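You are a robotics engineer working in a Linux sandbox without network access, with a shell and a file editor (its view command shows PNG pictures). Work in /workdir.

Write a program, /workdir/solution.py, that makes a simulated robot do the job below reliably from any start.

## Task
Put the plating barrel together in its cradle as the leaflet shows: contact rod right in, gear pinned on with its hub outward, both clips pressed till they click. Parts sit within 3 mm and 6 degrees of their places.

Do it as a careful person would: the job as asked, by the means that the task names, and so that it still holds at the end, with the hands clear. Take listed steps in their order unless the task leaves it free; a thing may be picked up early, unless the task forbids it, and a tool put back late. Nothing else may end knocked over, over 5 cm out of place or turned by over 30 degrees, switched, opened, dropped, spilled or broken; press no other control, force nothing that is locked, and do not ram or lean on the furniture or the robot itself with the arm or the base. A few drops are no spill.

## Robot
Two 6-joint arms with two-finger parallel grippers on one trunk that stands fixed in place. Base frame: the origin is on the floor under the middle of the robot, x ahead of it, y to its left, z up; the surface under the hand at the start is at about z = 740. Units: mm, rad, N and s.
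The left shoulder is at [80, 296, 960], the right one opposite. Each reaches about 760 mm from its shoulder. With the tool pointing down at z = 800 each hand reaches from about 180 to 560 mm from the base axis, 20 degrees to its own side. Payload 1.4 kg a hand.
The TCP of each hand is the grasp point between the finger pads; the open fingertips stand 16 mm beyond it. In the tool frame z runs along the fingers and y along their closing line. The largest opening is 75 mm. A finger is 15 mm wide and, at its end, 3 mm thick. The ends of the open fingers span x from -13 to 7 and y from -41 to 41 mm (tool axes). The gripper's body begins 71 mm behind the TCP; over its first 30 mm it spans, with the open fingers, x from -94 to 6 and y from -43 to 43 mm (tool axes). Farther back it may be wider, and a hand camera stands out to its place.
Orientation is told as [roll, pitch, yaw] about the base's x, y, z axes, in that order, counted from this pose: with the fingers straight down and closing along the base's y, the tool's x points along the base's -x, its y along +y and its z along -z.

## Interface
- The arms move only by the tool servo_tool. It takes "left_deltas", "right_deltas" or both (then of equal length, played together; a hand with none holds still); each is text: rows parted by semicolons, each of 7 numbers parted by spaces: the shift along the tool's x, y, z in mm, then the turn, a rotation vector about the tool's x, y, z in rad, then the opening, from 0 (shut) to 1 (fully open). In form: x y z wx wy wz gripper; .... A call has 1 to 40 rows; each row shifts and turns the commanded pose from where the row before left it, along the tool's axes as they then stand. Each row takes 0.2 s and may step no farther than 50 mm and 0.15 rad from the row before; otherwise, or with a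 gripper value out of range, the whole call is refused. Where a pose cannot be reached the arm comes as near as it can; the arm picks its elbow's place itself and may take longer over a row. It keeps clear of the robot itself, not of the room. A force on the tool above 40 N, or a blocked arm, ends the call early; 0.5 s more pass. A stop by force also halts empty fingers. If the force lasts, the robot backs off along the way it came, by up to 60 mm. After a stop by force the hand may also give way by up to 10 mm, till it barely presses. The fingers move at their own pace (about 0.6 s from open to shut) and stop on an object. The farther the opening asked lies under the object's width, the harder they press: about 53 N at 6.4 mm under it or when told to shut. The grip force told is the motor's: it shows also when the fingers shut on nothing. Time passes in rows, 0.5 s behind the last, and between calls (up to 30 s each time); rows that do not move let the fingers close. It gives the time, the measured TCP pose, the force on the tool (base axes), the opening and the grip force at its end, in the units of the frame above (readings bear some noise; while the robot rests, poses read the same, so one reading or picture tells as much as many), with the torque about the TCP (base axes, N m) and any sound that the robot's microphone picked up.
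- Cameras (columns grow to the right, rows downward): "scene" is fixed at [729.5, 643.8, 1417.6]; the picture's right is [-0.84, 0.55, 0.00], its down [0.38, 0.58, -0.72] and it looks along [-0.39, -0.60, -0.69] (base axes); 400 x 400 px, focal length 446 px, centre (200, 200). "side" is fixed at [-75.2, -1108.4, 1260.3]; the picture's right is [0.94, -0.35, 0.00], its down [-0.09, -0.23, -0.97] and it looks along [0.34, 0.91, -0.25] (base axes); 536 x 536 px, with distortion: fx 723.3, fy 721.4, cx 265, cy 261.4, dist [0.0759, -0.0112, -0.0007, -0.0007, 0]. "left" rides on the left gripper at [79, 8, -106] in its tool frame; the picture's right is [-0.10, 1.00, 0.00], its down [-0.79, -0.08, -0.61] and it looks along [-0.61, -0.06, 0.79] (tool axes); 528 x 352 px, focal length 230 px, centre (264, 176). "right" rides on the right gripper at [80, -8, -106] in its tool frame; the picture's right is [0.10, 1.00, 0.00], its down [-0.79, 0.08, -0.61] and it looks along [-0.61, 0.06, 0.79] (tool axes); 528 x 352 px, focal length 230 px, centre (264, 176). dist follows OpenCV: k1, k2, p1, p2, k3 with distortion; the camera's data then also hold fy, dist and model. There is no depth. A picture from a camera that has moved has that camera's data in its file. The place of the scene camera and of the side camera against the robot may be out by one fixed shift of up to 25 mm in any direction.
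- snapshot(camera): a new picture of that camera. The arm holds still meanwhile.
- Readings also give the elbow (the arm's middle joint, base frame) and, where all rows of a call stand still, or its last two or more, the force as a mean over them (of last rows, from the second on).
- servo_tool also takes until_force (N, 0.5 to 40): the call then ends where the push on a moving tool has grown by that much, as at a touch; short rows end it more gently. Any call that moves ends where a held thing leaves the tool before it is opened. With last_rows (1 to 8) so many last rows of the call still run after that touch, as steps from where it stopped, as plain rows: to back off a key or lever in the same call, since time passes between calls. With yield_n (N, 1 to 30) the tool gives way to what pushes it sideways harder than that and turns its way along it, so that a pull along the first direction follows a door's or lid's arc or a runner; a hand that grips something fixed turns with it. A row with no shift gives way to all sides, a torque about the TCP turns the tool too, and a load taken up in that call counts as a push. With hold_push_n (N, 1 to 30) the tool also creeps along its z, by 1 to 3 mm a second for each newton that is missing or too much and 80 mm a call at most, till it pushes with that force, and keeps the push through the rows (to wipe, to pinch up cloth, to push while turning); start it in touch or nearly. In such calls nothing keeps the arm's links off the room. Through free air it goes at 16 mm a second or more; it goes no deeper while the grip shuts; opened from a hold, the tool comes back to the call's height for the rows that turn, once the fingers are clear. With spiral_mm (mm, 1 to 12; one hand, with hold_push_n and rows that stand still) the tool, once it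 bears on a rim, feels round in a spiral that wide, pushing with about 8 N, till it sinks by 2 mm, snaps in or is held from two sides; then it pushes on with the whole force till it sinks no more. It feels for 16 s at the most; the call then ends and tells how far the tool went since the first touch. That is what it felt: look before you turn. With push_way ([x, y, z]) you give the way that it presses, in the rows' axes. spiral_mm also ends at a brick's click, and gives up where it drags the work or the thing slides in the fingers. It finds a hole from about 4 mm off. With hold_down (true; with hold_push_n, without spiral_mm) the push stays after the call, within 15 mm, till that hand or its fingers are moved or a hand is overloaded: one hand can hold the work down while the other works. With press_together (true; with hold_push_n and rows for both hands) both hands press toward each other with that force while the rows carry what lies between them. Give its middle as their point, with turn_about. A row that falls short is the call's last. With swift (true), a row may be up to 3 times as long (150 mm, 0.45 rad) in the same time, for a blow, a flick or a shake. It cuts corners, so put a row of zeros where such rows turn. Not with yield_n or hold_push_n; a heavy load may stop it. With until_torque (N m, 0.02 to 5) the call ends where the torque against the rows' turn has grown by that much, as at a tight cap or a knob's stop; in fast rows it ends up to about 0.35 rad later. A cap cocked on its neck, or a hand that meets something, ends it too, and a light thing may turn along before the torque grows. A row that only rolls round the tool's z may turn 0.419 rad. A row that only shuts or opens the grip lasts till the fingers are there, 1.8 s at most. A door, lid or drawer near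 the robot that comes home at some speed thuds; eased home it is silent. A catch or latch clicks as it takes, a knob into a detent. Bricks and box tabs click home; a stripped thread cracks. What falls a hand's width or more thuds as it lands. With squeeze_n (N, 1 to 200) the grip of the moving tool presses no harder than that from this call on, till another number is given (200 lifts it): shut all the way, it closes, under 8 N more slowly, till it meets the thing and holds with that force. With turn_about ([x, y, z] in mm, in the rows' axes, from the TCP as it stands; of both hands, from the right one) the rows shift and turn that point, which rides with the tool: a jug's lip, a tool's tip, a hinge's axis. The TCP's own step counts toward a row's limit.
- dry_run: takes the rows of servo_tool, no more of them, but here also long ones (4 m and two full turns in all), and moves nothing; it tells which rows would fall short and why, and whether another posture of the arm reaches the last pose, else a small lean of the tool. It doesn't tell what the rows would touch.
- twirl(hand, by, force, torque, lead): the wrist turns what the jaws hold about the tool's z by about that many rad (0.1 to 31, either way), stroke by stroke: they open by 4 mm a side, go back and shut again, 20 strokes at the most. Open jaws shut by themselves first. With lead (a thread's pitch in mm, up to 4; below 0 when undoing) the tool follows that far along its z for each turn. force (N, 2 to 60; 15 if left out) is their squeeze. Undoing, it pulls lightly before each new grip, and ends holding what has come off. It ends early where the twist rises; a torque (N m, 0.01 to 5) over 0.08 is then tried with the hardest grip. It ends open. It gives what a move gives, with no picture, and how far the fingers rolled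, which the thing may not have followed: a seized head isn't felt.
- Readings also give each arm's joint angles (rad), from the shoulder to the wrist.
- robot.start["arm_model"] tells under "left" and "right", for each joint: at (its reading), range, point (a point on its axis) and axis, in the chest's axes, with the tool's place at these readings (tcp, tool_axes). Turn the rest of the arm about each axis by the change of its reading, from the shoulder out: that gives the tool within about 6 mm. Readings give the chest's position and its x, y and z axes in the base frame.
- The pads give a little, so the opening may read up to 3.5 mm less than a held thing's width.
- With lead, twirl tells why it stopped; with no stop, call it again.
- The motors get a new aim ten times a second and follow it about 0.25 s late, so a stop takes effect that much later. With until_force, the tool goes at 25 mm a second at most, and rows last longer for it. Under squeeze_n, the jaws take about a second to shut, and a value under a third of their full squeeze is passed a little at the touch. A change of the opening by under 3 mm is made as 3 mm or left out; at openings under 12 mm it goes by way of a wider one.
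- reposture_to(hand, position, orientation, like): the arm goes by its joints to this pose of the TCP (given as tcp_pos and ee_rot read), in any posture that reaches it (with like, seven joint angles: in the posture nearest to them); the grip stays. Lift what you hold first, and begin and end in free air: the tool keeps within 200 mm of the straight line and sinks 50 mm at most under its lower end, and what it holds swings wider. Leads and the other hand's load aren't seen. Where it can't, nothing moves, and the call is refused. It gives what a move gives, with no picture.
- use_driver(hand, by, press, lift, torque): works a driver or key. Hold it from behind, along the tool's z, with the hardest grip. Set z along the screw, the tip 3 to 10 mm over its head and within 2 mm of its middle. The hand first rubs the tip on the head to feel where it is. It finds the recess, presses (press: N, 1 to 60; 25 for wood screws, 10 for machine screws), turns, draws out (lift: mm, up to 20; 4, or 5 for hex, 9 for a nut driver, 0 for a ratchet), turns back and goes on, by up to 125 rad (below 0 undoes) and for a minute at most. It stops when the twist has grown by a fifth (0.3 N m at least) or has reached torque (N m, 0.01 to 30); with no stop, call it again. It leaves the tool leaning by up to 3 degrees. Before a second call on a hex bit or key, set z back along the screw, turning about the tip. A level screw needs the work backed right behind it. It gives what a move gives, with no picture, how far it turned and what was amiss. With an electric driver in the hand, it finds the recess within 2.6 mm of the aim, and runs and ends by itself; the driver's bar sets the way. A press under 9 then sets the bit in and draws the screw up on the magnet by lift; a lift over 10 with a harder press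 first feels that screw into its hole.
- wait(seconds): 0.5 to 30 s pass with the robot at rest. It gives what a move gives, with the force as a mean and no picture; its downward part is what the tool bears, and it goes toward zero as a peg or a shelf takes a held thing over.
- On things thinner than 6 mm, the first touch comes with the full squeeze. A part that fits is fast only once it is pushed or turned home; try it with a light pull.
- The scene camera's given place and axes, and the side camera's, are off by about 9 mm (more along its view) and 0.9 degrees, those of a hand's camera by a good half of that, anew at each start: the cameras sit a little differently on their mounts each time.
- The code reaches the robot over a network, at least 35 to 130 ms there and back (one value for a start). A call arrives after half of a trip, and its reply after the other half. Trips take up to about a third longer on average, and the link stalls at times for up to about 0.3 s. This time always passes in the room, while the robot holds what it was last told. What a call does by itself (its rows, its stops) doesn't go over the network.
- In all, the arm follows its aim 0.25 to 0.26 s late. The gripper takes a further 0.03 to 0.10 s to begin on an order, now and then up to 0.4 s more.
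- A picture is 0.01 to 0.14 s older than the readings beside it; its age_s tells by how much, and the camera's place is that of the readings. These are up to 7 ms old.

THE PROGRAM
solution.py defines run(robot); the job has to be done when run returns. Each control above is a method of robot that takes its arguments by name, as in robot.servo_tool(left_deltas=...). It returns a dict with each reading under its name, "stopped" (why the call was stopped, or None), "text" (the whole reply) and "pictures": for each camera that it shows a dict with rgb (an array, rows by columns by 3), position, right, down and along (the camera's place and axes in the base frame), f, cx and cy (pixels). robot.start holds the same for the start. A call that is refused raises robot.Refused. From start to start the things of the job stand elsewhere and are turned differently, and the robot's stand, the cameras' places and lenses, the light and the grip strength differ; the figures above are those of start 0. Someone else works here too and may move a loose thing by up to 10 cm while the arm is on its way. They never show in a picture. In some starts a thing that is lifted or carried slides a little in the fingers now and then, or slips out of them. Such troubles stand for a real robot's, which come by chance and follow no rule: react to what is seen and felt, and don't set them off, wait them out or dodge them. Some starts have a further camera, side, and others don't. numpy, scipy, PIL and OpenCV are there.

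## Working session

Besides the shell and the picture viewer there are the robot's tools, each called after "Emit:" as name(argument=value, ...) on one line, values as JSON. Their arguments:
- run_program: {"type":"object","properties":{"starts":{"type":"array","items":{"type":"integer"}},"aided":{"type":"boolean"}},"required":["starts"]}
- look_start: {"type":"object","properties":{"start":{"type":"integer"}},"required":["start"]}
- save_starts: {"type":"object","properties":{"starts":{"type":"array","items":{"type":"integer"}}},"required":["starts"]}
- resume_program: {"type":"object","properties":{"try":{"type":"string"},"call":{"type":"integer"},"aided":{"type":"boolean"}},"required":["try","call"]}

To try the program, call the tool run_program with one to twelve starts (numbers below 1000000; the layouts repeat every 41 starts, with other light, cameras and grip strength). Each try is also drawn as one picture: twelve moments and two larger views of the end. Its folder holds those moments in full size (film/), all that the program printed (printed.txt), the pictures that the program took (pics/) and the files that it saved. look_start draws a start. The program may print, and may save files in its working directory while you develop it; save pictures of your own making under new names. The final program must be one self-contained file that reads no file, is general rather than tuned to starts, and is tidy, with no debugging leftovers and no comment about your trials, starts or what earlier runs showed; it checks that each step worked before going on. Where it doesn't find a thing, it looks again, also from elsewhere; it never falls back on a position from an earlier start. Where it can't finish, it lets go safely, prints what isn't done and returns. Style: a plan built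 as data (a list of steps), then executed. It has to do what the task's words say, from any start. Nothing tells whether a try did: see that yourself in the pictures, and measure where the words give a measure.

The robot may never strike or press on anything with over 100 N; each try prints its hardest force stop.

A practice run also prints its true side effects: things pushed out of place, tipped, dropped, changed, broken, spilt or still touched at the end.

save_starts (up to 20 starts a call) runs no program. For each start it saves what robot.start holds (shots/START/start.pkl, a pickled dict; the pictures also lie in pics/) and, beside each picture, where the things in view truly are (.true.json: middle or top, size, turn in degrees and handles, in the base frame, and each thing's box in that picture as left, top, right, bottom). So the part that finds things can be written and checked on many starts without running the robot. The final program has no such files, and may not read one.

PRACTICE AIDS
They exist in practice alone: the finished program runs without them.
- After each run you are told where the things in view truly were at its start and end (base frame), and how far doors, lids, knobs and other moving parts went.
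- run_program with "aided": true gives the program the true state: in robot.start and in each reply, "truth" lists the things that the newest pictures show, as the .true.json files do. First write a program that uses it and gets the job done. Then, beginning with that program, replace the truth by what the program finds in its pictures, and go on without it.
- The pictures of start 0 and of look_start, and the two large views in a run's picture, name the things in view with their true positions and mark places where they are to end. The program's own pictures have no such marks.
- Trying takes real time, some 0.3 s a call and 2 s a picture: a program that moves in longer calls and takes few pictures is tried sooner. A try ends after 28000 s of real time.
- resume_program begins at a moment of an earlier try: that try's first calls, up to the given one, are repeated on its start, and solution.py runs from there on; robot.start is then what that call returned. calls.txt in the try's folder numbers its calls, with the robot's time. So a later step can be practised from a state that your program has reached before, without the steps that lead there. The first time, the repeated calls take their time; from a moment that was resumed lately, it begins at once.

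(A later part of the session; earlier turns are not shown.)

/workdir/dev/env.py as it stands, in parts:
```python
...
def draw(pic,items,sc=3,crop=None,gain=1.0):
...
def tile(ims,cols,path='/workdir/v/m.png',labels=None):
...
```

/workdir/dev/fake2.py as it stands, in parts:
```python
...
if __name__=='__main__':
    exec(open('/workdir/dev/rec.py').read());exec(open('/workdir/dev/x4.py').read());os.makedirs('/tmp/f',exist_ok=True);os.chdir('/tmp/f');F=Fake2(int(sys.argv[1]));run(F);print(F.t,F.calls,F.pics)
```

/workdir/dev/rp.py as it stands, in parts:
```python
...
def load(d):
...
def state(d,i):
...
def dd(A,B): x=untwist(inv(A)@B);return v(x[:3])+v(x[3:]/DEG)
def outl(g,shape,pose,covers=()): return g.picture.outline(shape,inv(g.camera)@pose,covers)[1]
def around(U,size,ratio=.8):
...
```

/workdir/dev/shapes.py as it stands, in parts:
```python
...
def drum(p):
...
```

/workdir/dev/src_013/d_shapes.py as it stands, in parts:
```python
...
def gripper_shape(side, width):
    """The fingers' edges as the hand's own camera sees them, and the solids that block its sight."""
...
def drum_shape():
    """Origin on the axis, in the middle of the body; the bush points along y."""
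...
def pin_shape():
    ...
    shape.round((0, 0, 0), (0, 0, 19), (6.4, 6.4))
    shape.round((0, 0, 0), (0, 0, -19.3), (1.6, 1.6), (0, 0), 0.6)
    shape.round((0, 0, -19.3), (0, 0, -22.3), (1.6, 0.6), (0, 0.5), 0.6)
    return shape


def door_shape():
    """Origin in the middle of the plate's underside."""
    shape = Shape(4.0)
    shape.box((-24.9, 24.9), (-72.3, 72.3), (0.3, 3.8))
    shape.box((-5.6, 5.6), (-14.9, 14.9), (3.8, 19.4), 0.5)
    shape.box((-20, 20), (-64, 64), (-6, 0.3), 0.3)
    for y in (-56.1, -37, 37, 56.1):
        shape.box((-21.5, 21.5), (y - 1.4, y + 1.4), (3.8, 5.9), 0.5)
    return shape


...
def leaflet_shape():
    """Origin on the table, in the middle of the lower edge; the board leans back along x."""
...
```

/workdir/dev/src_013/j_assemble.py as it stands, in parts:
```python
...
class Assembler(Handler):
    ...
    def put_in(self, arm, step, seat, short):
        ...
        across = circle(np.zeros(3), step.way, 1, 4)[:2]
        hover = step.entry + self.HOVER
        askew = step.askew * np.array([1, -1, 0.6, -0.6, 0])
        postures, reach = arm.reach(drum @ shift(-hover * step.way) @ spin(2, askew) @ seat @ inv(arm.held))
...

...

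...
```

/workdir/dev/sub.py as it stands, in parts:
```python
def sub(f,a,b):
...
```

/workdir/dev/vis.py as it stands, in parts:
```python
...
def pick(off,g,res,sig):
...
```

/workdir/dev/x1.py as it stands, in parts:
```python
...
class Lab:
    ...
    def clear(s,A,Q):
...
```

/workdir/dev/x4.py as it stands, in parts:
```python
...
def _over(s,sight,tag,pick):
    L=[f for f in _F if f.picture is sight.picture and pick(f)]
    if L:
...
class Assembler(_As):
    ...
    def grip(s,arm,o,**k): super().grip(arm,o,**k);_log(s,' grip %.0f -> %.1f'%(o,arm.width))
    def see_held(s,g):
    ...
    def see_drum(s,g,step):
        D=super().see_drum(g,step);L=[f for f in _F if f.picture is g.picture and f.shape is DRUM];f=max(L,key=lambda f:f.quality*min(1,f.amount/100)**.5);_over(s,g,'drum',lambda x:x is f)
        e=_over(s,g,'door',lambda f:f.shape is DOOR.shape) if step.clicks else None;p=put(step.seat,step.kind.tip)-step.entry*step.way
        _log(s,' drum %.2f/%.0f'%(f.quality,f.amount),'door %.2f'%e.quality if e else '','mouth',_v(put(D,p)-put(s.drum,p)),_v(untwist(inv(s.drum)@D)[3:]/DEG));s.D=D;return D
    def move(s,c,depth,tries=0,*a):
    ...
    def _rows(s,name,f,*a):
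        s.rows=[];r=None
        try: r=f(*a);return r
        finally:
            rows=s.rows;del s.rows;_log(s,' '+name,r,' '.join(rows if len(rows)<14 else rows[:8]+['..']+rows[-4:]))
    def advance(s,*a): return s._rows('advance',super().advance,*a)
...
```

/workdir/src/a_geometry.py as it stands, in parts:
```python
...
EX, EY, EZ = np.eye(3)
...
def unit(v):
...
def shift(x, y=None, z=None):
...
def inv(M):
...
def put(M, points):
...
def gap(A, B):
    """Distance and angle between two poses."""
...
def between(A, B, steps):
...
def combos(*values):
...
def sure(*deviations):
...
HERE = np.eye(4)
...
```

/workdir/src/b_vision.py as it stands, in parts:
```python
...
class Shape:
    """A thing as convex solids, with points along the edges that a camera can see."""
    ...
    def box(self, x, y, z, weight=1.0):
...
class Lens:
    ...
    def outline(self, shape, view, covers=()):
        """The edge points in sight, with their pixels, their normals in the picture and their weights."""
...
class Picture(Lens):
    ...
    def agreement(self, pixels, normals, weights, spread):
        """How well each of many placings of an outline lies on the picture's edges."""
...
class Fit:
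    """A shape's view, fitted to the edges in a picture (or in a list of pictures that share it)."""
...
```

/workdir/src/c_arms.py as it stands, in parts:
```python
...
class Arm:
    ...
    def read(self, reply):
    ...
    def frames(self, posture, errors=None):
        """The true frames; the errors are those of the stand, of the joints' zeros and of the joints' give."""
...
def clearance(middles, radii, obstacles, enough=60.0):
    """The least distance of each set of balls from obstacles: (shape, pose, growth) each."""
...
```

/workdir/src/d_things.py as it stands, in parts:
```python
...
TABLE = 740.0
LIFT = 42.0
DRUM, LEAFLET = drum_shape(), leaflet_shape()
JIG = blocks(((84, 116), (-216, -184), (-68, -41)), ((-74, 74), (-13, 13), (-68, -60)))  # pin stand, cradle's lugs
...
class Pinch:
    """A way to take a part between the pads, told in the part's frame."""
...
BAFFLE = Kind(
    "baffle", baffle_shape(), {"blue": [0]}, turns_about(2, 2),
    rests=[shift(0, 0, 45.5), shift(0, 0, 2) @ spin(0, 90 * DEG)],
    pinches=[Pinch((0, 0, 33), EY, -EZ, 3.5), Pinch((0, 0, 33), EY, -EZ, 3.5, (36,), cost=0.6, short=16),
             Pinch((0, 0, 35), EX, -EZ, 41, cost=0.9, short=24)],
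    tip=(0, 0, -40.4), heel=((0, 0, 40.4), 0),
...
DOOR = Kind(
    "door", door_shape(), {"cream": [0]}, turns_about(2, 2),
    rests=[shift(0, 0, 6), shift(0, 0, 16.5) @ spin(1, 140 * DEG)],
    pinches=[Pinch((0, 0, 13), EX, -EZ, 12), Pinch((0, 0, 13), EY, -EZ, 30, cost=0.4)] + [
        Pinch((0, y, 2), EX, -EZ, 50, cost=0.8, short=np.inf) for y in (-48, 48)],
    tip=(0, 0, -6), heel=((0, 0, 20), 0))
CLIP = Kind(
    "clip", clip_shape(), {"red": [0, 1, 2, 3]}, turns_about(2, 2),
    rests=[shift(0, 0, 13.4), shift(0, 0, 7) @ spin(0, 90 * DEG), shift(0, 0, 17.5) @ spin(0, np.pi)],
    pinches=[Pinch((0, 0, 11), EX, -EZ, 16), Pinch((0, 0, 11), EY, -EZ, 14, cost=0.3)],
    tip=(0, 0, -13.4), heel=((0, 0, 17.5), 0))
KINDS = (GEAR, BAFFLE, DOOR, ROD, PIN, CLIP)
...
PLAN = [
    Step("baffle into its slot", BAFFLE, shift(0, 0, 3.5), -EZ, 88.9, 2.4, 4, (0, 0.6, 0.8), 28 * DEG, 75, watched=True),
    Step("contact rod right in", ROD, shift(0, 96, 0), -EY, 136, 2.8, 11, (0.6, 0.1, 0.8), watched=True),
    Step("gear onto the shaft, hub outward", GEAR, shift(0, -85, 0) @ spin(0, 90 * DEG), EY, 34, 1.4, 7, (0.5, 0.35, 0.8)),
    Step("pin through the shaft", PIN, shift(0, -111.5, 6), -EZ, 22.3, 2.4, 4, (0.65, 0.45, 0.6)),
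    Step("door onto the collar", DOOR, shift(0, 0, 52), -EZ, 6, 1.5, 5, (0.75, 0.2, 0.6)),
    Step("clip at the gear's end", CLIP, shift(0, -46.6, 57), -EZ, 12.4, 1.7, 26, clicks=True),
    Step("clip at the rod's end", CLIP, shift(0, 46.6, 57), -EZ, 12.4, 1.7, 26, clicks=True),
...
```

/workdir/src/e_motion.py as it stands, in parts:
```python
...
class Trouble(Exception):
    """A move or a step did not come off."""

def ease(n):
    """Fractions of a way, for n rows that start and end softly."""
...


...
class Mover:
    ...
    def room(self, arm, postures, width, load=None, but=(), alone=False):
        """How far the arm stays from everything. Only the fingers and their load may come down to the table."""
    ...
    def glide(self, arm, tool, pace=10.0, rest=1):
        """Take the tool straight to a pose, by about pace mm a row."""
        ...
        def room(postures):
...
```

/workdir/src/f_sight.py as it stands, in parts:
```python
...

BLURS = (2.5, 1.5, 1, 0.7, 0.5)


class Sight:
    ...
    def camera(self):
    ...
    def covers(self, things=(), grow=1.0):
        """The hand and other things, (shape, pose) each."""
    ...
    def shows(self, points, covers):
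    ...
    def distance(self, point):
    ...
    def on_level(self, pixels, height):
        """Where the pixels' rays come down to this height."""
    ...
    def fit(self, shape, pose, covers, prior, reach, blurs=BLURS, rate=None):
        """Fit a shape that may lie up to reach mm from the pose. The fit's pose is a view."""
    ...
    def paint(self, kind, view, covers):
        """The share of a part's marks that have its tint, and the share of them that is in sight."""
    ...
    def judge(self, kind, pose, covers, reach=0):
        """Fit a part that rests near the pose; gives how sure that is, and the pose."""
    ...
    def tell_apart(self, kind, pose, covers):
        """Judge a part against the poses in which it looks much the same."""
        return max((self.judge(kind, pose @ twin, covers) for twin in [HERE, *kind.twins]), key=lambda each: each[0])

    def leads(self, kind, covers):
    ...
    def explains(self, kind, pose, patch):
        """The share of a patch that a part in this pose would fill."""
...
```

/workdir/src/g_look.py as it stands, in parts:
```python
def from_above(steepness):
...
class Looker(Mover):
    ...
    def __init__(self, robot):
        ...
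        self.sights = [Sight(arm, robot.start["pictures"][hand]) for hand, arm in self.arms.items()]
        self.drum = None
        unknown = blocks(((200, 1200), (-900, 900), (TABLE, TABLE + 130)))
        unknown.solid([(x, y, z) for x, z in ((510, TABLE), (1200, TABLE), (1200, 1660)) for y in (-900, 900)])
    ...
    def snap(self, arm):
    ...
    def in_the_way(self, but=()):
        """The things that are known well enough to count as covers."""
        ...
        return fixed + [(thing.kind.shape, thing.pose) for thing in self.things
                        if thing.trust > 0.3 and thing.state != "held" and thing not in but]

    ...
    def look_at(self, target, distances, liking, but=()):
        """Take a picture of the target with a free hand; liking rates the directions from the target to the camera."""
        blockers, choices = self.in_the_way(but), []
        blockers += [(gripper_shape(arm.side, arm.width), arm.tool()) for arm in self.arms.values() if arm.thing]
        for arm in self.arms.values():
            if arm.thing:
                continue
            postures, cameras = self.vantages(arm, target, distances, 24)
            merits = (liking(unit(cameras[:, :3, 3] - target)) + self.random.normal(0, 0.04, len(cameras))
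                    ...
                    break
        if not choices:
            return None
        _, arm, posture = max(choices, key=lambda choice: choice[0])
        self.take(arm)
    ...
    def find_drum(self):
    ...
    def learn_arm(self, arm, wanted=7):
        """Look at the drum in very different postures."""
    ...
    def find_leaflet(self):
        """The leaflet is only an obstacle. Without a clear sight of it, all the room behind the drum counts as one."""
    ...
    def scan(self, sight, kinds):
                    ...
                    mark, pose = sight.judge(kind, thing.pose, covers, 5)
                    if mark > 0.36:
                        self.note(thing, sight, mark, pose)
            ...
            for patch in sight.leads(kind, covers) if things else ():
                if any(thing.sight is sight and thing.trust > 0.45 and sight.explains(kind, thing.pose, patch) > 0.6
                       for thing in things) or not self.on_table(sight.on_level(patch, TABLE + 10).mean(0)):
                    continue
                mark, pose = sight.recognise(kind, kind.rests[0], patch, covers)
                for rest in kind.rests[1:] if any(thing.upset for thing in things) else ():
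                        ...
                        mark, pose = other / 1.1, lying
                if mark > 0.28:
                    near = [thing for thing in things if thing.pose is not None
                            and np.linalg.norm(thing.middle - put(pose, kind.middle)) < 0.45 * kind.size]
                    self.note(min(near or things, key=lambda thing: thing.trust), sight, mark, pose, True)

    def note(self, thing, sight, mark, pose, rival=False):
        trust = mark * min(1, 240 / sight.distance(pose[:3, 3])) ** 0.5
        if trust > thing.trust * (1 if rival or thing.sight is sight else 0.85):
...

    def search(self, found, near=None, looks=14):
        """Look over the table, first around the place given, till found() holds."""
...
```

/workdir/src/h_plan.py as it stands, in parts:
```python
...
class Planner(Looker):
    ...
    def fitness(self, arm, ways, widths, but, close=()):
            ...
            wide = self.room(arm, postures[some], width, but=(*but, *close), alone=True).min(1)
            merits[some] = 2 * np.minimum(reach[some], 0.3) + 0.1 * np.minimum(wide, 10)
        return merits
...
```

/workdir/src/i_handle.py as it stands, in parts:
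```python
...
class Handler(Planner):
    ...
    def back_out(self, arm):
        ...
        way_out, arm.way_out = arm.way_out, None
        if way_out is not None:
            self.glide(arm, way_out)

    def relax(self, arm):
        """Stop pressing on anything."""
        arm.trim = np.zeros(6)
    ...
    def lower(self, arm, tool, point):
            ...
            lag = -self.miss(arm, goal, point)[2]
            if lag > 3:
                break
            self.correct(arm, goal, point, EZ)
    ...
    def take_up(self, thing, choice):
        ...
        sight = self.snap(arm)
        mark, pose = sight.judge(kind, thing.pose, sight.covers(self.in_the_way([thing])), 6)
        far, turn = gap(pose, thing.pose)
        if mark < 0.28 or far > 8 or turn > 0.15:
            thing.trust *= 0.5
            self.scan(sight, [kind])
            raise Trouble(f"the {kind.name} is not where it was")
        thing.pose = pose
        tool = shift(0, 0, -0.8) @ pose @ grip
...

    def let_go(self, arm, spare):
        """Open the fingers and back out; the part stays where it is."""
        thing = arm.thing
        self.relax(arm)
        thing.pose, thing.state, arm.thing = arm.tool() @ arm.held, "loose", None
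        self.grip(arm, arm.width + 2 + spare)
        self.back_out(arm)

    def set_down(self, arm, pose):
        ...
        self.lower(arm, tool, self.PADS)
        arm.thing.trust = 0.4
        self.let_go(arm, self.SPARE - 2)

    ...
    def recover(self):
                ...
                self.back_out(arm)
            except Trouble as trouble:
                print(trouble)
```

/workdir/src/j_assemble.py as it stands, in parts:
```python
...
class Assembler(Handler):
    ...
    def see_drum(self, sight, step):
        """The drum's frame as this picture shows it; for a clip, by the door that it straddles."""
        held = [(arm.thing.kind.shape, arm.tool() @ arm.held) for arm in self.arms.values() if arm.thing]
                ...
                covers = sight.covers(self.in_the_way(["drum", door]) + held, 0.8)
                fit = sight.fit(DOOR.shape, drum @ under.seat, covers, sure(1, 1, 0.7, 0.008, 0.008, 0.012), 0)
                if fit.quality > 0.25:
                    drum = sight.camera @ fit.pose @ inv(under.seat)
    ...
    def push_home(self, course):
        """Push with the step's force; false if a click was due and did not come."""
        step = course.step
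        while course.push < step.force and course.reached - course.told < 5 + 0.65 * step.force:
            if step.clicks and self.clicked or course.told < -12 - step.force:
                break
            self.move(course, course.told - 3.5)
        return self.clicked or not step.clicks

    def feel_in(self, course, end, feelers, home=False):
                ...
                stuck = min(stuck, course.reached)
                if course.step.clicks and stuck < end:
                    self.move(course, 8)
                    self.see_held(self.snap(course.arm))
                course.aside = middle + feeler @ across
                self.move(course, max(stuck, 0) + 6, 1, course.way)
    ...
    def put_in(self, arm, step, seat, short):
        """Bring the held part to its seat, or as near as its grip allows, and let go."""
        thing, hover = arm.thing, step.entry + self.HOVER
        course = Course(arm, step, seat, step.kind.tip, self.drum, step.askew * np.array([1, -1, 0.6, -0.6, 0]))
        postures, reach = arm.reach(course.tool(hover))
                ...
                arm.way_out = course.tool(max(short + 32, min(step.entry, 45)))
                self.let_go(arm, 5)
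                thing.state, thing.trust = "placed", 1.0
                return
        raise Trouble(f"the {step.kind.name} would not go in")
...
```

```bash
cd /workdir; export OMP_NUM_THREADS=1; rm -rf dev/src_014; cp -r src dev/src_014; cat > /tmp/e1.py <<'E'
exec(open('/workdir/dev/sub.py').read())
# shapes and kinds
sub('src/d_shapes.py','''(1.6, 1.6), (0, 0), 0.6)''','''(1.6, 1.6), (0, 0), 0.9)''')
sub('src/d_shapes.py','''(1.6, 0.6), (0, 0.5), 0.6)''','''(1.6, 0.6), (0, 0.5), 0.9)''')
sub('src/d_shapes.py','''(y - 1.4, y + 1.4), (3.8, 5.9), 0.5)''','''(y - 1.4, y + 1.4), (3.8, 5.9), 0.8)''')
sub('src/d_things.py','''{"cream": [0]}''','''{"cream": [0], "red": [3, 4, 5, 6]}''')
sub('src/d_things.py','''Pinch((0, 0, 11), EY, -EZ, 14, cost=0.3)''','''Pinch((0, 0, 16.5), EY, -EZ, 14, cost=0.6)''')
sub('src/d_things.py','''12.4, 1.7, 26, clicks=True''','''12.4, 1.4, 23, clicks=True''')
# sight
sub('src/f_sight.py','''BLURS = (2.5, 1.5, 1, 0.7, 0.5)
''','''BLURS = (2.5, 1.5, 1, 0.7, 0.5)
FAINT, FAIR = 0.1, 0.24    # marks for a part that is worth a closer look, and for one that counts as seen
''')
sub('src/f_sight.py','''        """Judge a part against the poses in which it looks much the same."""
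        return max((self.judge(kind, pose @ twin, covers) for twin in [HERE, *kind.twins]), key=lambda each: each[0])
''','''        """Of a part's pose and those in which it looks much the same, the one that suits the picture best."""
        def merit(mark, pose):
            _, pixels, normals, weights = self.picture.outline(kind.shape, inv(self.camera) @ pose, covers)
            return 0.3 * mark + self.picture.agreement(pixels, normals, weights, 1.5) if len(pixels) else 0

        judged = [self.judge(kind, pose @ twin, covers) for twin in [HERE, *kind.twins]]
        merits = [merit(*each) for each in judged]
        return pose if max(merits) < merits[0] + 0.01 else judged[np.argmax(merits)][1]
''')
# looking
sub('src/g_look.py','''        self.drum = None
        unknown =''','''        self.drum, self.hints = None, []
        unknown =''')
sub('src/g_look.py','''if thing.trust > 0.3 and thing.state''','''if thing.trust > 0.2 and thing.state''')
sub('src/g_look.py','''        blockers, choices = self.in_the_way(but), []
        blockers += [(gripper_shape(arm.side, arm.width), arm.tool()) for arm in self.arms.values() if arm.thing]
        for arm in self.arms.values():
            if arm.thing:
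                continue
''','''        blockers, choices = self.in_the_way(but), []
        blockers += [(gripper_shape(arm.side, arm.width), arm.tool()) for arm in self.arms.values() if arm.thing]
        for arm in [arm for arm in self.arms.values() if not arm.thing]:
''')
sub('src/g_look.py','''        if not choices:
            return None
''','''        if not choices:
            return self.look_at(target, 1.3 * np.array(distances), liking, but) if distances[0] < 250 else None
''')
sub('src/g_look.py','''                    if mark > 0.36:''','''                    if mark > FAIR:''')
sub('src/g_look.py','''                if any(thing.sight is sight and thing.trust > 0.45 and sight.explains(kind, thing.pose, patch) > 0.6
                       for thing in things) or not self.on_table(sight.on_level(patch, TABLE + 10).mean(0)):
                    continue
''','''                place = sight.on_level(patch, TABLE + 10).mean(0)
                known = any(thing.sight is sight and sight.explains(kind, thing.pose, patch) > 0.6 for thing in things)
                if known and sight.distance(place) > 250 or not self.on_table(place):
                    continue
''')
sub('src/g_look.py','''                if mark > 0.28:
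''','''                if mark > FAIR:
''')
sub('src/g_look.py','''sight, mark, pose, True)
''','''sight, mark, pose, True)
                elif mark > FAINT and not known:
                    self.hints.append((mark, kind, place))
''')
s=open('/workdir/src/g_look.py').read();i=s.index('    def search(self, found')
s=s[:i]+'''    def search(self, missing, near=None, looks=16):
        """Look over the table, first around the place given and by turns at hints, while missing() lists any kinds."""
        spots = put(self.drum, np.c_[tuple(combos(range(-165, 300, 25), range(-480, 320, 25), [-58]))])
        centre, width = (put(self.drum, (0, -50, 0)), (170, 270)) if near is None else (near, (110, 110))
        unseen = 1 / (1 + (((spots - centre)[:, :2] / width) ** 2).sum(1)) ** 2
        unseen[clearance(spots[:, None], 0, [(*self.fixtures[name], 0) for name in ("drum", "leaflet")]) < 8] = 0
        close, visited = np.linalg.norm(spots[:, None] - spots, axis=2) < 110, []
        for look in range(looks):
            if not missing():
                break
            best = np.argmax((close @ unseen) * (unseen > 0.3 * unseen.max()))
            hints = [(mark, place) for mark, kind, place in self.hints
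                     if kind in missing() and all(np.linalg.norm(place - other) > 40 for other in visited)]
            if hints and look % 2 == (near is None):
                visited.append(max(hints, key=lambda hint: hint[0])[1])
                sight = self.look_at(visited[-1], (160, 230), from_above(0.92))
            else:
                sight = self.look_at(spots[best], (220, 300), from_above(0.95))
                unseen[close[best]] *= 0.8 if sight else 0.2
            if sight:
                self.scan(sight, KINDS)
                rays = spots - sight.camera[:3, 3]
                plain = (np.linalg.norm(rays, axis=1) < 380) & (unit(rays)[:, 2] < -0.6)
                unseen[plain & sight.shows(spots, sight.covers(self.in_the_way(), 6))] *= 0.12
        self.hints.clear()

    def survey(self):
        self.find_drum()
        for arm in self.arms.values():
            self.learn_arm(arm)
        self.find_leaflet()
        self.sights.clear()
        self.search(lambda: [thing.kind for thing in self.things if thing.trust < FAIR], looks=10)
        del self.fixtures["unknown"]

    def locate(self, kind):
        """A loose part of this kind, freshly seen from close by."""
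        things = [thing for thing in self.things if thing.kind is kind and thing.state == "loose"]

        def likeliest():
            return max(things, key=lambda thing: thing.trust)

        def missing():
            return [kind] * int(likeliest().trust < 0.15)

        for _ in range(6):
            if missing():
                lost = likeliest()
                lost.upset = True
                self.search(missing, None if lost.pose is None else lost.middle)
            if missing():
                break
            thing, reach = likeliest(), 120 + 0.5 * kind.size
            self.hints.clear()
            sight = self.look_at(thing.middle, (reach, reach + 50), from_above(0.75 if kind is BAFFLE else 0.92), things)
            if sight:
                for each in things:
                    each.trust = min(each.trust, FAIR)
                self.scan(sight, [kind] + [other for other in KINDS if other is not kind])
                if likeliest().sight is sight and likeliest().trust > FAIR:
                    thing = likeliest()
                    thing.pose = sight.tell_apart(kind, thing.pose, sight.covers(self.in_the_way([thing])))
                    return thing
            thing.trust *= 0.75
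        raise Trouble(f"the {kind.name} was not found")
'''
open('/workdir/src/g_look.py','w').write(s)
# planning and handling
sub('src/h_plan.py','''merits[some] = 2 * np.minimum(reach[some], 0.3) + 0.1''','''merits[some] = 0.6 + 0.45 * np.log(np.minimum(1, reach[some] / 0.3)) + 0.1''')
sub('src/i_handle.py','''        if way_out is not None:
            self.glide(arm, way_out)
''','''        if way_out is not None:
            way = between(arm.frames(arm.aimed)[-1], way_out, 12)
            for tool in way[arm.reach(way)[1] > 0.02][-1:]:
                self.glide(arm, tool)
''')
sub('src/i_handle.py','''            if lag > 3:
''','''            if lag + 0.5 * arm.force[2] > 5.3:
''')
sub('src/i_handle.py','''        mark, pose = sight.judge(kind, thing.pose, sight.covers(self.in_the_way([thing])), 6)
        far, turn = gap(pose, thing.pose)
        if mark < 0.28 or far > 8 or turn > 0.15:
            thing.trust *= 0.5
            self.scan(sight, [kind])
            raise Trouble(f"the {kind.name} is not where it was")
''','''        covers = sight.covers(self.in_the_way([thing]))
        mark, pose = sight.judge(kind, thing.pose, covers, 6)
        pose = sight.tell_apart(kind, pose, covers)
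        far, turn = gap(pose, thing.pose)
        if mark < 0.2 or far > 8 or turn > 0.3:
            thing.trust *= 0.5
            self.scan(sight, [kind])
            raise Trouble(f"the {kind.name} is not where it was")
''')
sub('src/i_handle.py','''    def let_go(self, arm, spare):
        """Open the fingers and back out; the part stays where it is."""
        thing = arm.thing
        self.relax(arm)
        thing.pose, thing.state, arm.thing = arm.tool() @ arm.held, "loose", None
        self.grip(arm, arm.width + 2 + spare)
''','''    def let_go(self, arm, state, trust):
        """Open the fingers as far as there is room, and back out; the part stays where it is."""
        thing = arm.thing
        self.relax(arm)
        opening = next((arm.width + spare for spare in (20, 15, 11)
                        if self.room(arm, arm.posture[None], arm.width + spare + 3, but=[thing, "table"])[0] > 0), arm.width + 7)
        thing.pose, thing.state, thing.trust, arm.thing = arm.tool() @ arm.held, state, trust, None
        self.grip(arm, opening)
''')
sub('src/i_handle.py','''        arm.thing.trust = 0.4
        self.let_go(arm, self.SPARE - 2)''','''        self.let_go(arm, "loose", 0.4)''')
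sub('src/j_assemble.py','''                self.let_go(arm, 5)
                thing.state, thing.trust = "placed", 1.0
''','''                self.let_go(arm, "placed", 1.0)
''')
sub('src/j_assemble.py','''        thing, hover = arm.thing, step.entry + self.HOVER
''','''        hover = step.entry + self.HOVER
''')
sub('src/j_assemble.py','''                fit = sight.fit(DOOR.shape, drum @ under.seat, covers, sure(1, 1, 0.7, 0.008, 0.008, 0.012), 0)
                if fit.quality > 0.25:''','''                fit = sight.fit(DOOR.shape, drum @ under.seat, covers, sure(1.5, 1.5, 0.7, 0.008, 0.008, 0.012), 4,
                                rate=lambda each: each.quality * (0.1 + sight.paint(DOOR, each.pose, covers)[0]) ** 2)
                if fit.quality > 0.2:''')
sub('src/j_assemble.py','''        step = course.step
        while course.push''','''        step = course.step
        if step.clicks:
            self.measure(course)
            self.move(course, 4, 4)
            self.advance(course, 2)
        while course.push''')
sub('src/j_assemble.py','''                if course.step.clicks and stuck < end:
                    self.move(course, 8)
                    self.see_held(self.snap(course.arm))
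''','')
sub('src/j_assemble.py','''            except Trouble as trouble:
                print(f"{step.name}''','''            except TROUBLES as trouble:
                print(f"{step.name}''')
sub('src/j_assemble.py','''                except Trouble as trouble:
                    print(trouble)''','''                except TROUBLES as trouble:
                    print(trouble)''')
sub('src/j_assemble.py','''    except Trouble as trouble:
        print(trouble)
    assembler''','''    except TROUBLES as trouble:
        print(trouble)
    assembler''')
sub('src/e_motion.py','''def ease(n):''','''TROUBLES = (Trouble, ValueError, IndexError)    # the last two arise where a search leaves nothing to choose from


def ease(n):''')
sub('dev/x4.py','''        s.rows=[];r=None
        try: r=f(*a);return r
        finally:
            rows=s.rows;del s.rows;''','''        old=s.__dict__.get('rows');s.rows=[];r=None
        try: r=f(*a);return r
        finally:
            rows=s.rows;del s.rows
            if old is not None: s.rows=old
            ''')
sub('dev/x4.py','''        L=[f for f in _F if f.picture is sight.picture and pick(f)]''' if 0 else '''e=_over(s,g,'door',lambda f:f.shape is DOOR.shape)''','''e=_over(s,g,'door',lambda f:f.shape is DOOR.shape and np.allclose(g.camera@f.pose,D@PLAN[4].seat))''')
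E
python /tmp/e1.py; cat > dev/t24.py <<'E'
exec(open('/workdir/dev/rp.py').read())
ims=[];lab=[]
for d in ('014_start8','014_start35','014_start26'):
  L=load(d);ids=[n['pic'] for n in L['notes'] if n.get('tag')=='door'];h=[n['pic'] for n in L['notes'] if n.get('tag')=='held' and n['pic']>ids[0] and n['pic'] not in ids]
  for i in (ids[:4]+h[:2])[:6 if d[-2:]!='26' else 4]:
    A,g=state(d,i)
    if not g.arm.thing: continue
    A.done={PLAN[4]:A.things[4]};D=A.see_drum(g,PLAN[5]);old=[n for n in L['notes'] if n.get('tag')=='door' and n['pic']==i]
    P=D@PLAN[4].seat;cov=g.covers([(CLIP.shape,g.arm.tool()@g.arm.held)])
    print(d,i,dd(g.camera@old[0]['view'],P) if old else '',g.paint(DOOR,inv(g.camera)@P,cov),g.paint(DOOR,old[0]['view'],cov) if old else '')
    U=outl(g,CLIP.shape,g.arm.tool()@g.arm.held,g.covers());ims.append(draw(g.picture,[(outl(g,DOOR.shape,P,cov),(255,255,0))],2.2,around(U,170),1.2));lab.append(d[4:]+' %d'%i)
tile(ims,4,labels=lab)
E
python dev/t24.py
```

```text
014_start8 458 [-2.4 1.8 -0.0][-0.7 -0.1 -0.3] (np.float64(0.4444444444444444), np.float64(0.6)) (np.float64(0.21052631578947367), np.float64(0.6333333333333333))
014_start8 462 [0.1 1.2 0.1][-0.7 -0.1 0.4] (np.float64(0.4117647058823529), np.float64(0.5666666666666667)) (np.float64(0.17647058823529413), np.float64(0.5666666666666667))
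014_start8 505 [-0.2 -1.6 0.8][0.2 0.0 0.0] (np.float64(0.7058823529411765), np.float64(0.5666666666666667)) (np.float64(0.5882352941176471), np.float64(0.5666666666666667))
014_start8 509 [-0.0 -1.9 0.3][0.3 0.0 0.2] (np.float64(0.7142857142857143), np.float64(0.4666666666666667)) (np.float64(0.5714285714285714), np.float64(0.4666666666666667))
014_start8 525  (np.float64(0.5714285714285714), np.float64(0.4666666666666667)) 
014_start8 537  (np.float64(0.5714285714285714), np.float64(0.4666666666666667)) 
014_start35 407 [0.8 1.2 -1.1][-0.2 -0.3 -0.3] (np.float64(0.8181818181818182), np.float64(0.7333333333333333)) (np.float64(0.7619047619047619), np.float64(0.7))
014_start35 411 [1.8 -0.4 -1.7][0.1 0.2 0.1] (np.float64(0.8260869565217391), np.float64(0.7666666666666667)) (np.float64(0.7727272727272727), np.float64(0.7333333333333333))
014_start35 485 [0.6 1.8 -0.1][-0.0 0.8 0.2] (np.float64(0.7619047619047619), np.float64(0.7)) (np.float64(0.6666666666666666), np.float64(0.8))
014_start35 430  (np.float64(0.7272727272727273), np.float64(0.7333333333333333)) 
014_start35 442  (np.float64(0.7619047619047619), np.float64(0.7)) 
014_start26 412 [-0.5 -0.1 1.5][-1.0 0.0 -0.2] (np.float64(0.6153846153846154), np.float64(0.43333333333333335)) (np.float64(0.26666666666666666), np.float64(0.5))
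014_start26 415 [-0.2 0.6 0.7][-0.6 -0.0 -0.2] (np.float64(0.5384615384615384), np.float64(0.43333333333333335)) (np.float64(0.2857142857142857), np.float64(0.4666666666666667))
014_start26 451 [0.0 -2.0 0.2][-0.0 -0.1 -0.0] (np.float64(0.7058823529411765), np.float64(0.5666666666666667)) (np.float64(0.5882352941176471), np.float64(0.5666666666666667))
014_start26 455 [0.2 -1.0 0.5][0.1 -0.1 -0.0] (np.float64(0.6666666666666666), np.float64(0.5)) (np.float64(0.6), np.float64(0.5))
```

View /workdir/v/m.png

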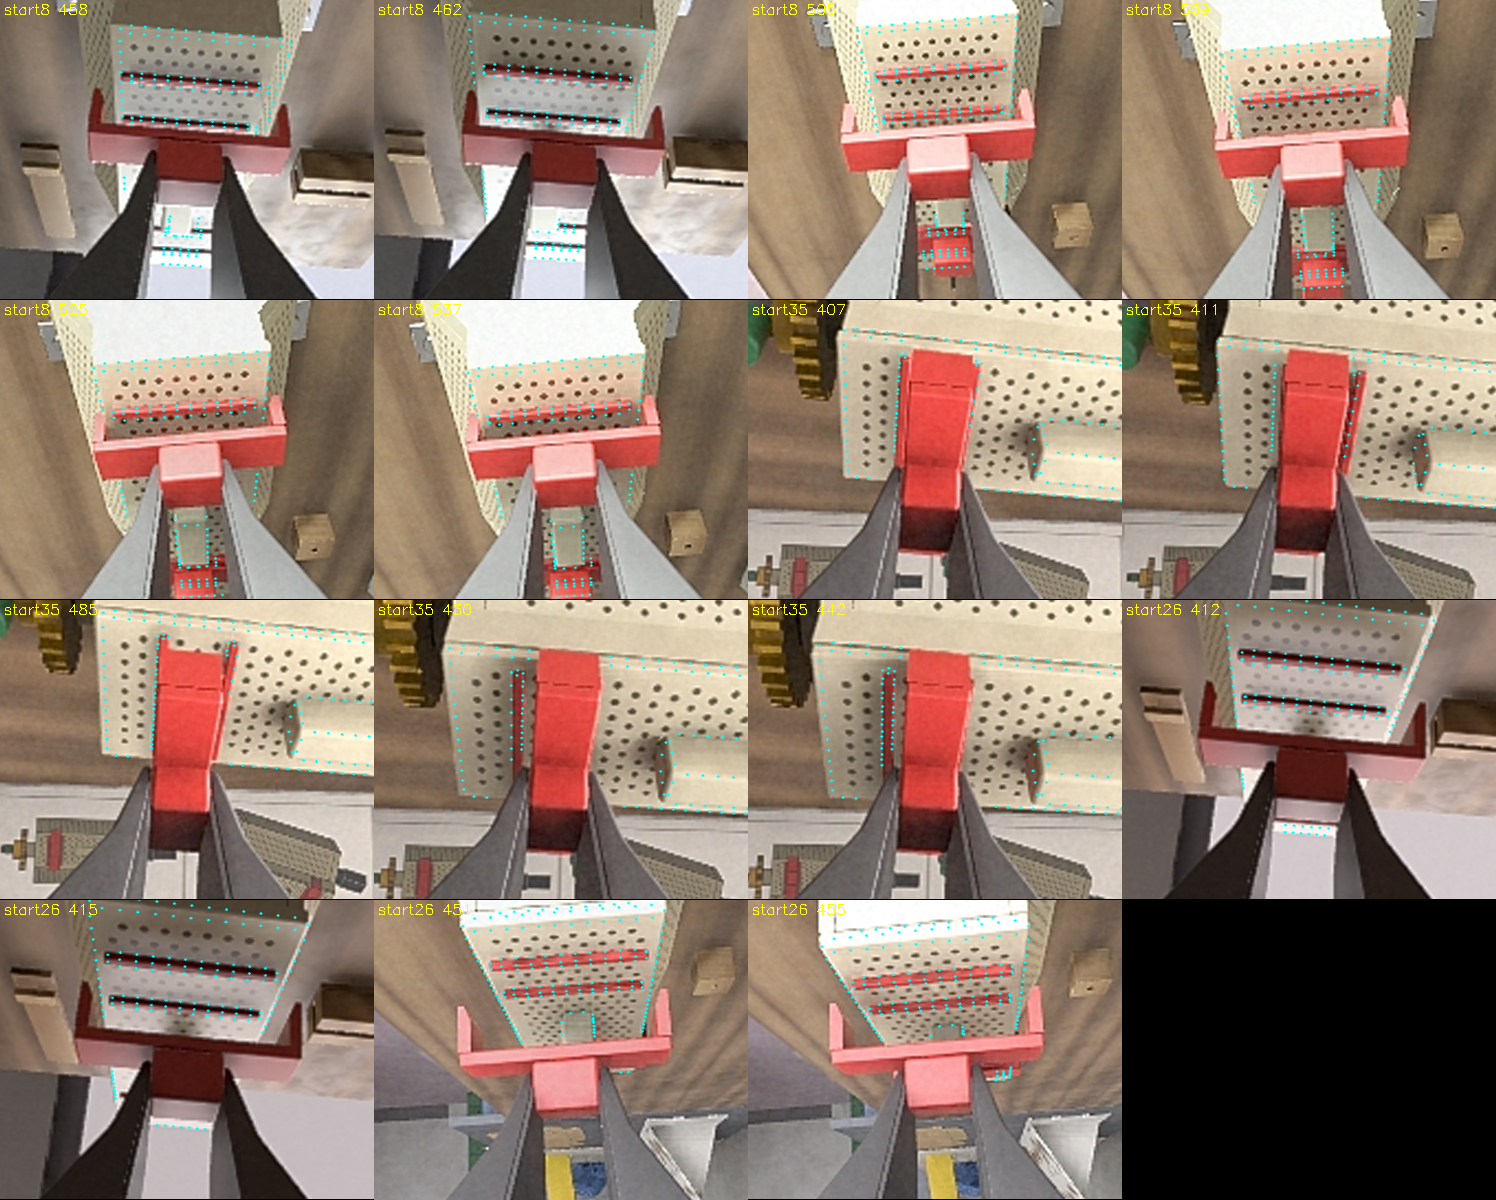

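```bash
cd /workdir; export OMP_NUM_THREADS=1; cat > dev/t24.py <<'E'
exec(open('/workdir/dev/rp.py').read())
ims=[];lab=[]
for d,i in (('014_start8',458),('014_start8',462),('014_start8',505),('014_start26',412),('014_start35',411),('014_start26',451)):
    L=load(d);A,g=state(d,i)
    A.done={PLAN[4]:A.things[4]};D=A.see_drum(g,PLAN[5]);old=[n for n in L['notes'] if n.get('tag')=='door' and n['pic']==i]
    P=D@PLAN[4].seat;cov=g.covers([(CLIP.shape,g.arm.tool()@g.arm.held)])
    U=outl(g,CLIP.shape,g.arm.tool()@g.arm.held,g.covers())-[0,25];ims.append(draw(g.picture,[(outl(g,DOOR.shape,P,cov),(255,255,0)),(old[0]['px'],(255,0,0))],4.6,around(U,112),1.2));lab.append(d[4:]+' %d'%i)
tile(ims,3,labels=lab)
E
python dev/t24.py
```

```text
(no output)
```

View /workdir/v/m.png

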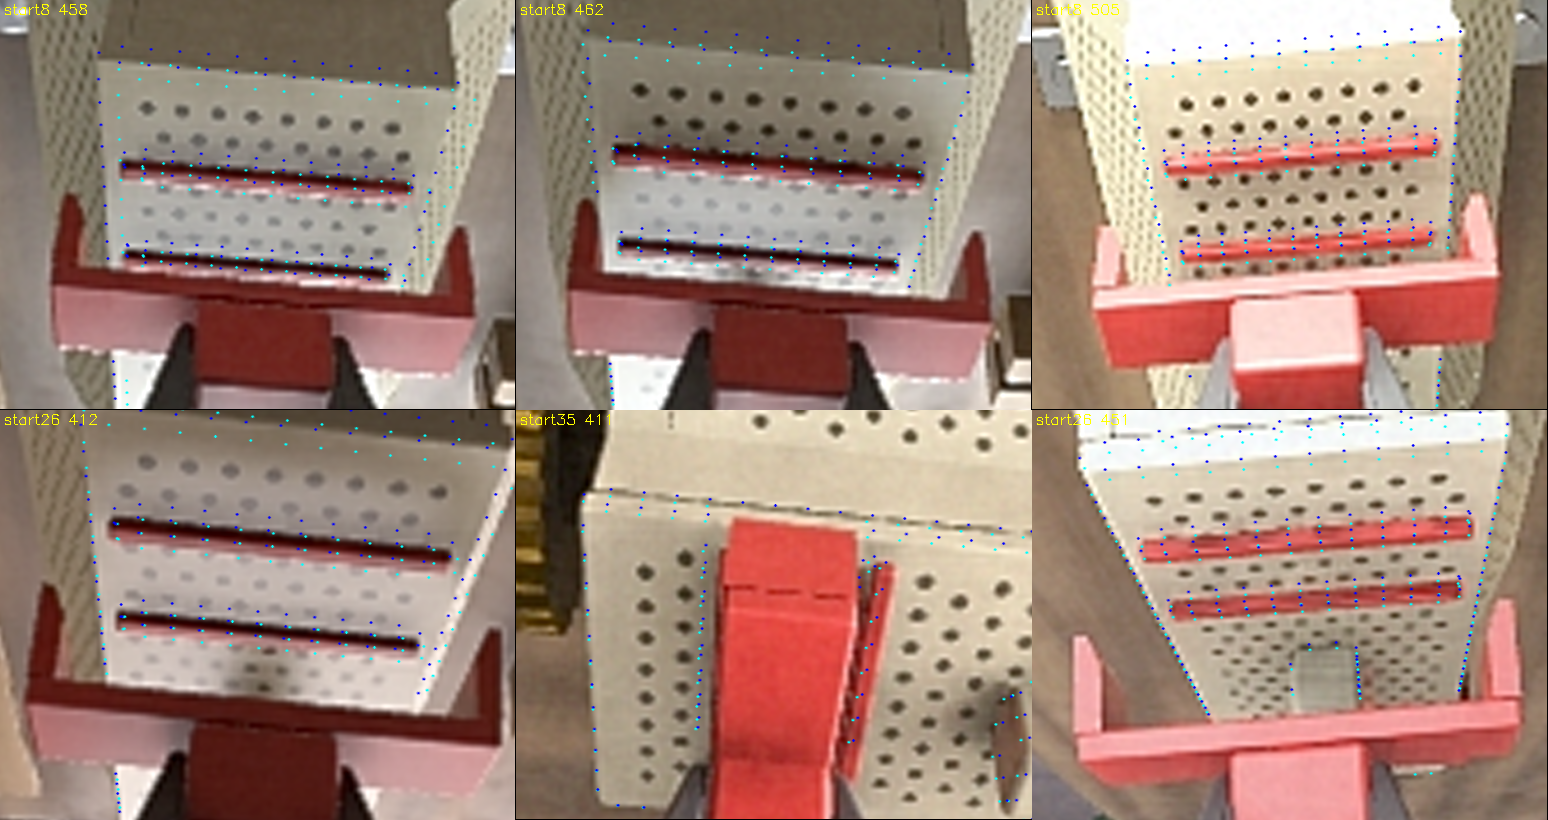

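```bash
cd /workdir; export OMP_NUM_THREADS=1; cat > /tmp/e1.py <<'E'
exec(open('/workdir/dev/sub.py').read())
sub('src/d_shapes.py','''def door_shape():
    """Origin in the middle of the plate's underside."""
    shape = Shape(4.0)
    shape.box((-24.9, 24.9), (-72.3, 72.3), (0.3, 3.8))
    shape.box((-5.6, 5.6), (-14.9, 14.9), (3.8, 19.4), 0.5)
    shape.box((-20, 20), (-64, 64), (-6, 0.3), 0.3)
''','''def door_shape(weight=1.0):
    """Origin in the middle of the plate's underside. The weight is that of all but the ribs."""
    shape = Shape(4.0)
    shape.box((-24.9, 24.9), (-72.3, 72.3), (0.3, 3.8), weight)
    shape.box((-5.6, 5.6), (-14.9, 14.9), (3.8, 19.4), 0.5 * weight)
    shape.box((-20, 20), (-64, 64), (-6, 0.3), 0.3 * weight)
''')
sub('src/d_things.py','DRUM, LEAFLET = drum_shape(), leaflet_shape()','DRUM, LEAFLET, RIBS = drum_shape(), leaflet_shape(), door_shape(0)')
s=open('/workdir/src/j_assemble.py').read();i=s.index('                fit = sight.fit(DOOR.shape');j=s.index('                if fit.quality > 0.2:')
s=s[:i]+'''                view, prior = inv(sight.camera) @ drum @ under.seat, sure(0.4, 2.5, 0.4, 0.003, 0.003, 0.008)
                fit = max((Fit(RIBS, sight.picture, covers, view @ shift(0, y, 0), view, prior, BLURS[2:])
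                           for y in np.linspace(-3, 3, 7)), key=lambda each: sight.rate(DOOR, each, covers))
'''+s[j:]
s=s.replace("for a clip, by the door that it straddles","for a clip, by the door's ribs between which it goes")
open('/workdir/src/j_assemble.py','w').write(s)
sub('dev/x4.py','f.shape is DOOR.shape and np','f.shape is RIBS and np')
E
python /tmp/e1.py; cat > dev/t24.py <<'E'
exec(open('/workdir/dev/rp.py').read())
ims=[];lab=[]
for d,i in (('014_start8',458),('014_start8',462),('014_start8',505),('014_start8',525),('014_start26',412),('014_start35',407),('014_start35',411),('014_start35',430),('014_start35',485),('014_start35',508),('014_start26',451),('014_start26',455)):
    L=load(d);A,g=state(d,i)
    A.done={PLAN[4]:A.things[4]};D=A.see_drum(g,PLAN[5]);D0=A.see_drum(g,PLAN[4]);print(d,i,dd(D0@PLAN[4].seat,D@PLAN[4].seat),dd(A.drum@PLAN[4].seat,D0@PLAN[4].seat))
    P=D@PLAN[4].seat;cov=g.covers([(CLIP.shape,g.arm.tool()@g.arm.held)])
    U=outl(g,CLIP.shape,g.arm.tool()@g.arm.held,g.covers())-[0,25];ims.append(draw(g.picture,[(outl(g,DOOR.shape,P,cov),(255,0,0))],3.5,around(U,112),1.2));lab.append(d[4:]+' %d'%i)
tile(ims,4,labels=lab)
E
python dev/t24.py
```

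```text
014_start8 458 [0.1 -0.8 0.0][-0.0 0.0 0.1] [-1.4 3.0 0.4][0.2 0.1 0.2]
014_start8 462 [0.0 0.7 -0.2][-0.1 -0.0 0.0] [0.5 0.8 0.6][0.2 0.1 0.0]
014_start8 505 [0.0 0.7 -0.1][0.0 -0.0 -0.0] [0.5 1.1 -0.6][0.1 0.2 -0.0]
014_start8 525 [0.1 -2.0 0.0][0.0 -0.0 -0.2] [-0.1 -0.2 -0.3][0.1 0.2 -0.6]
014_start26 412 [-0.1 1.4 0.0][-0.0 0.0 -0.1] [0.1 1.3 1.3][-0.0 0.1 -0.4]
014_start35 407 [0.4 0.3 -0.4][-0.1 0.0 -0.1] [1.1 -0.3 0.6][0.1 -0.1 -0.1]
014_start35 411 [0.1 -0.4 0.3][0.1 -0.0 0.0] [0.3 1.0 1.1][-0.0 -0.2 0.0]
014_start35 430 [0.1 1.4 -0.4][-0.0 -0.0 -0.2] [0.3 0.5 0.5][0.1 -0.1 0.5]
014_start35 485 [0.4 2.3 -0.3][-0.1 0.0 0.0] [-0.1 -0.0 -0.0][0.2 0.0 -0.3]
014_start35 508 [-0.1 2.4 -0.0][-0.0 -0.0 -0.1] [0.4 -0.5 0.1][0.2 -0.0 -0.0]
014_start26 451 [-0.0 -2.0 0.2][0.0 -0.0 -0.0] [-0.2 -1.5 -0.7][0.2 0.2 -0.7]
014_start26 455 [0.1 -2.0 0.2][0.0 0.0 -0.1] [0.7 -0.5 -0.7][0.2 0.3 -0.5]
```

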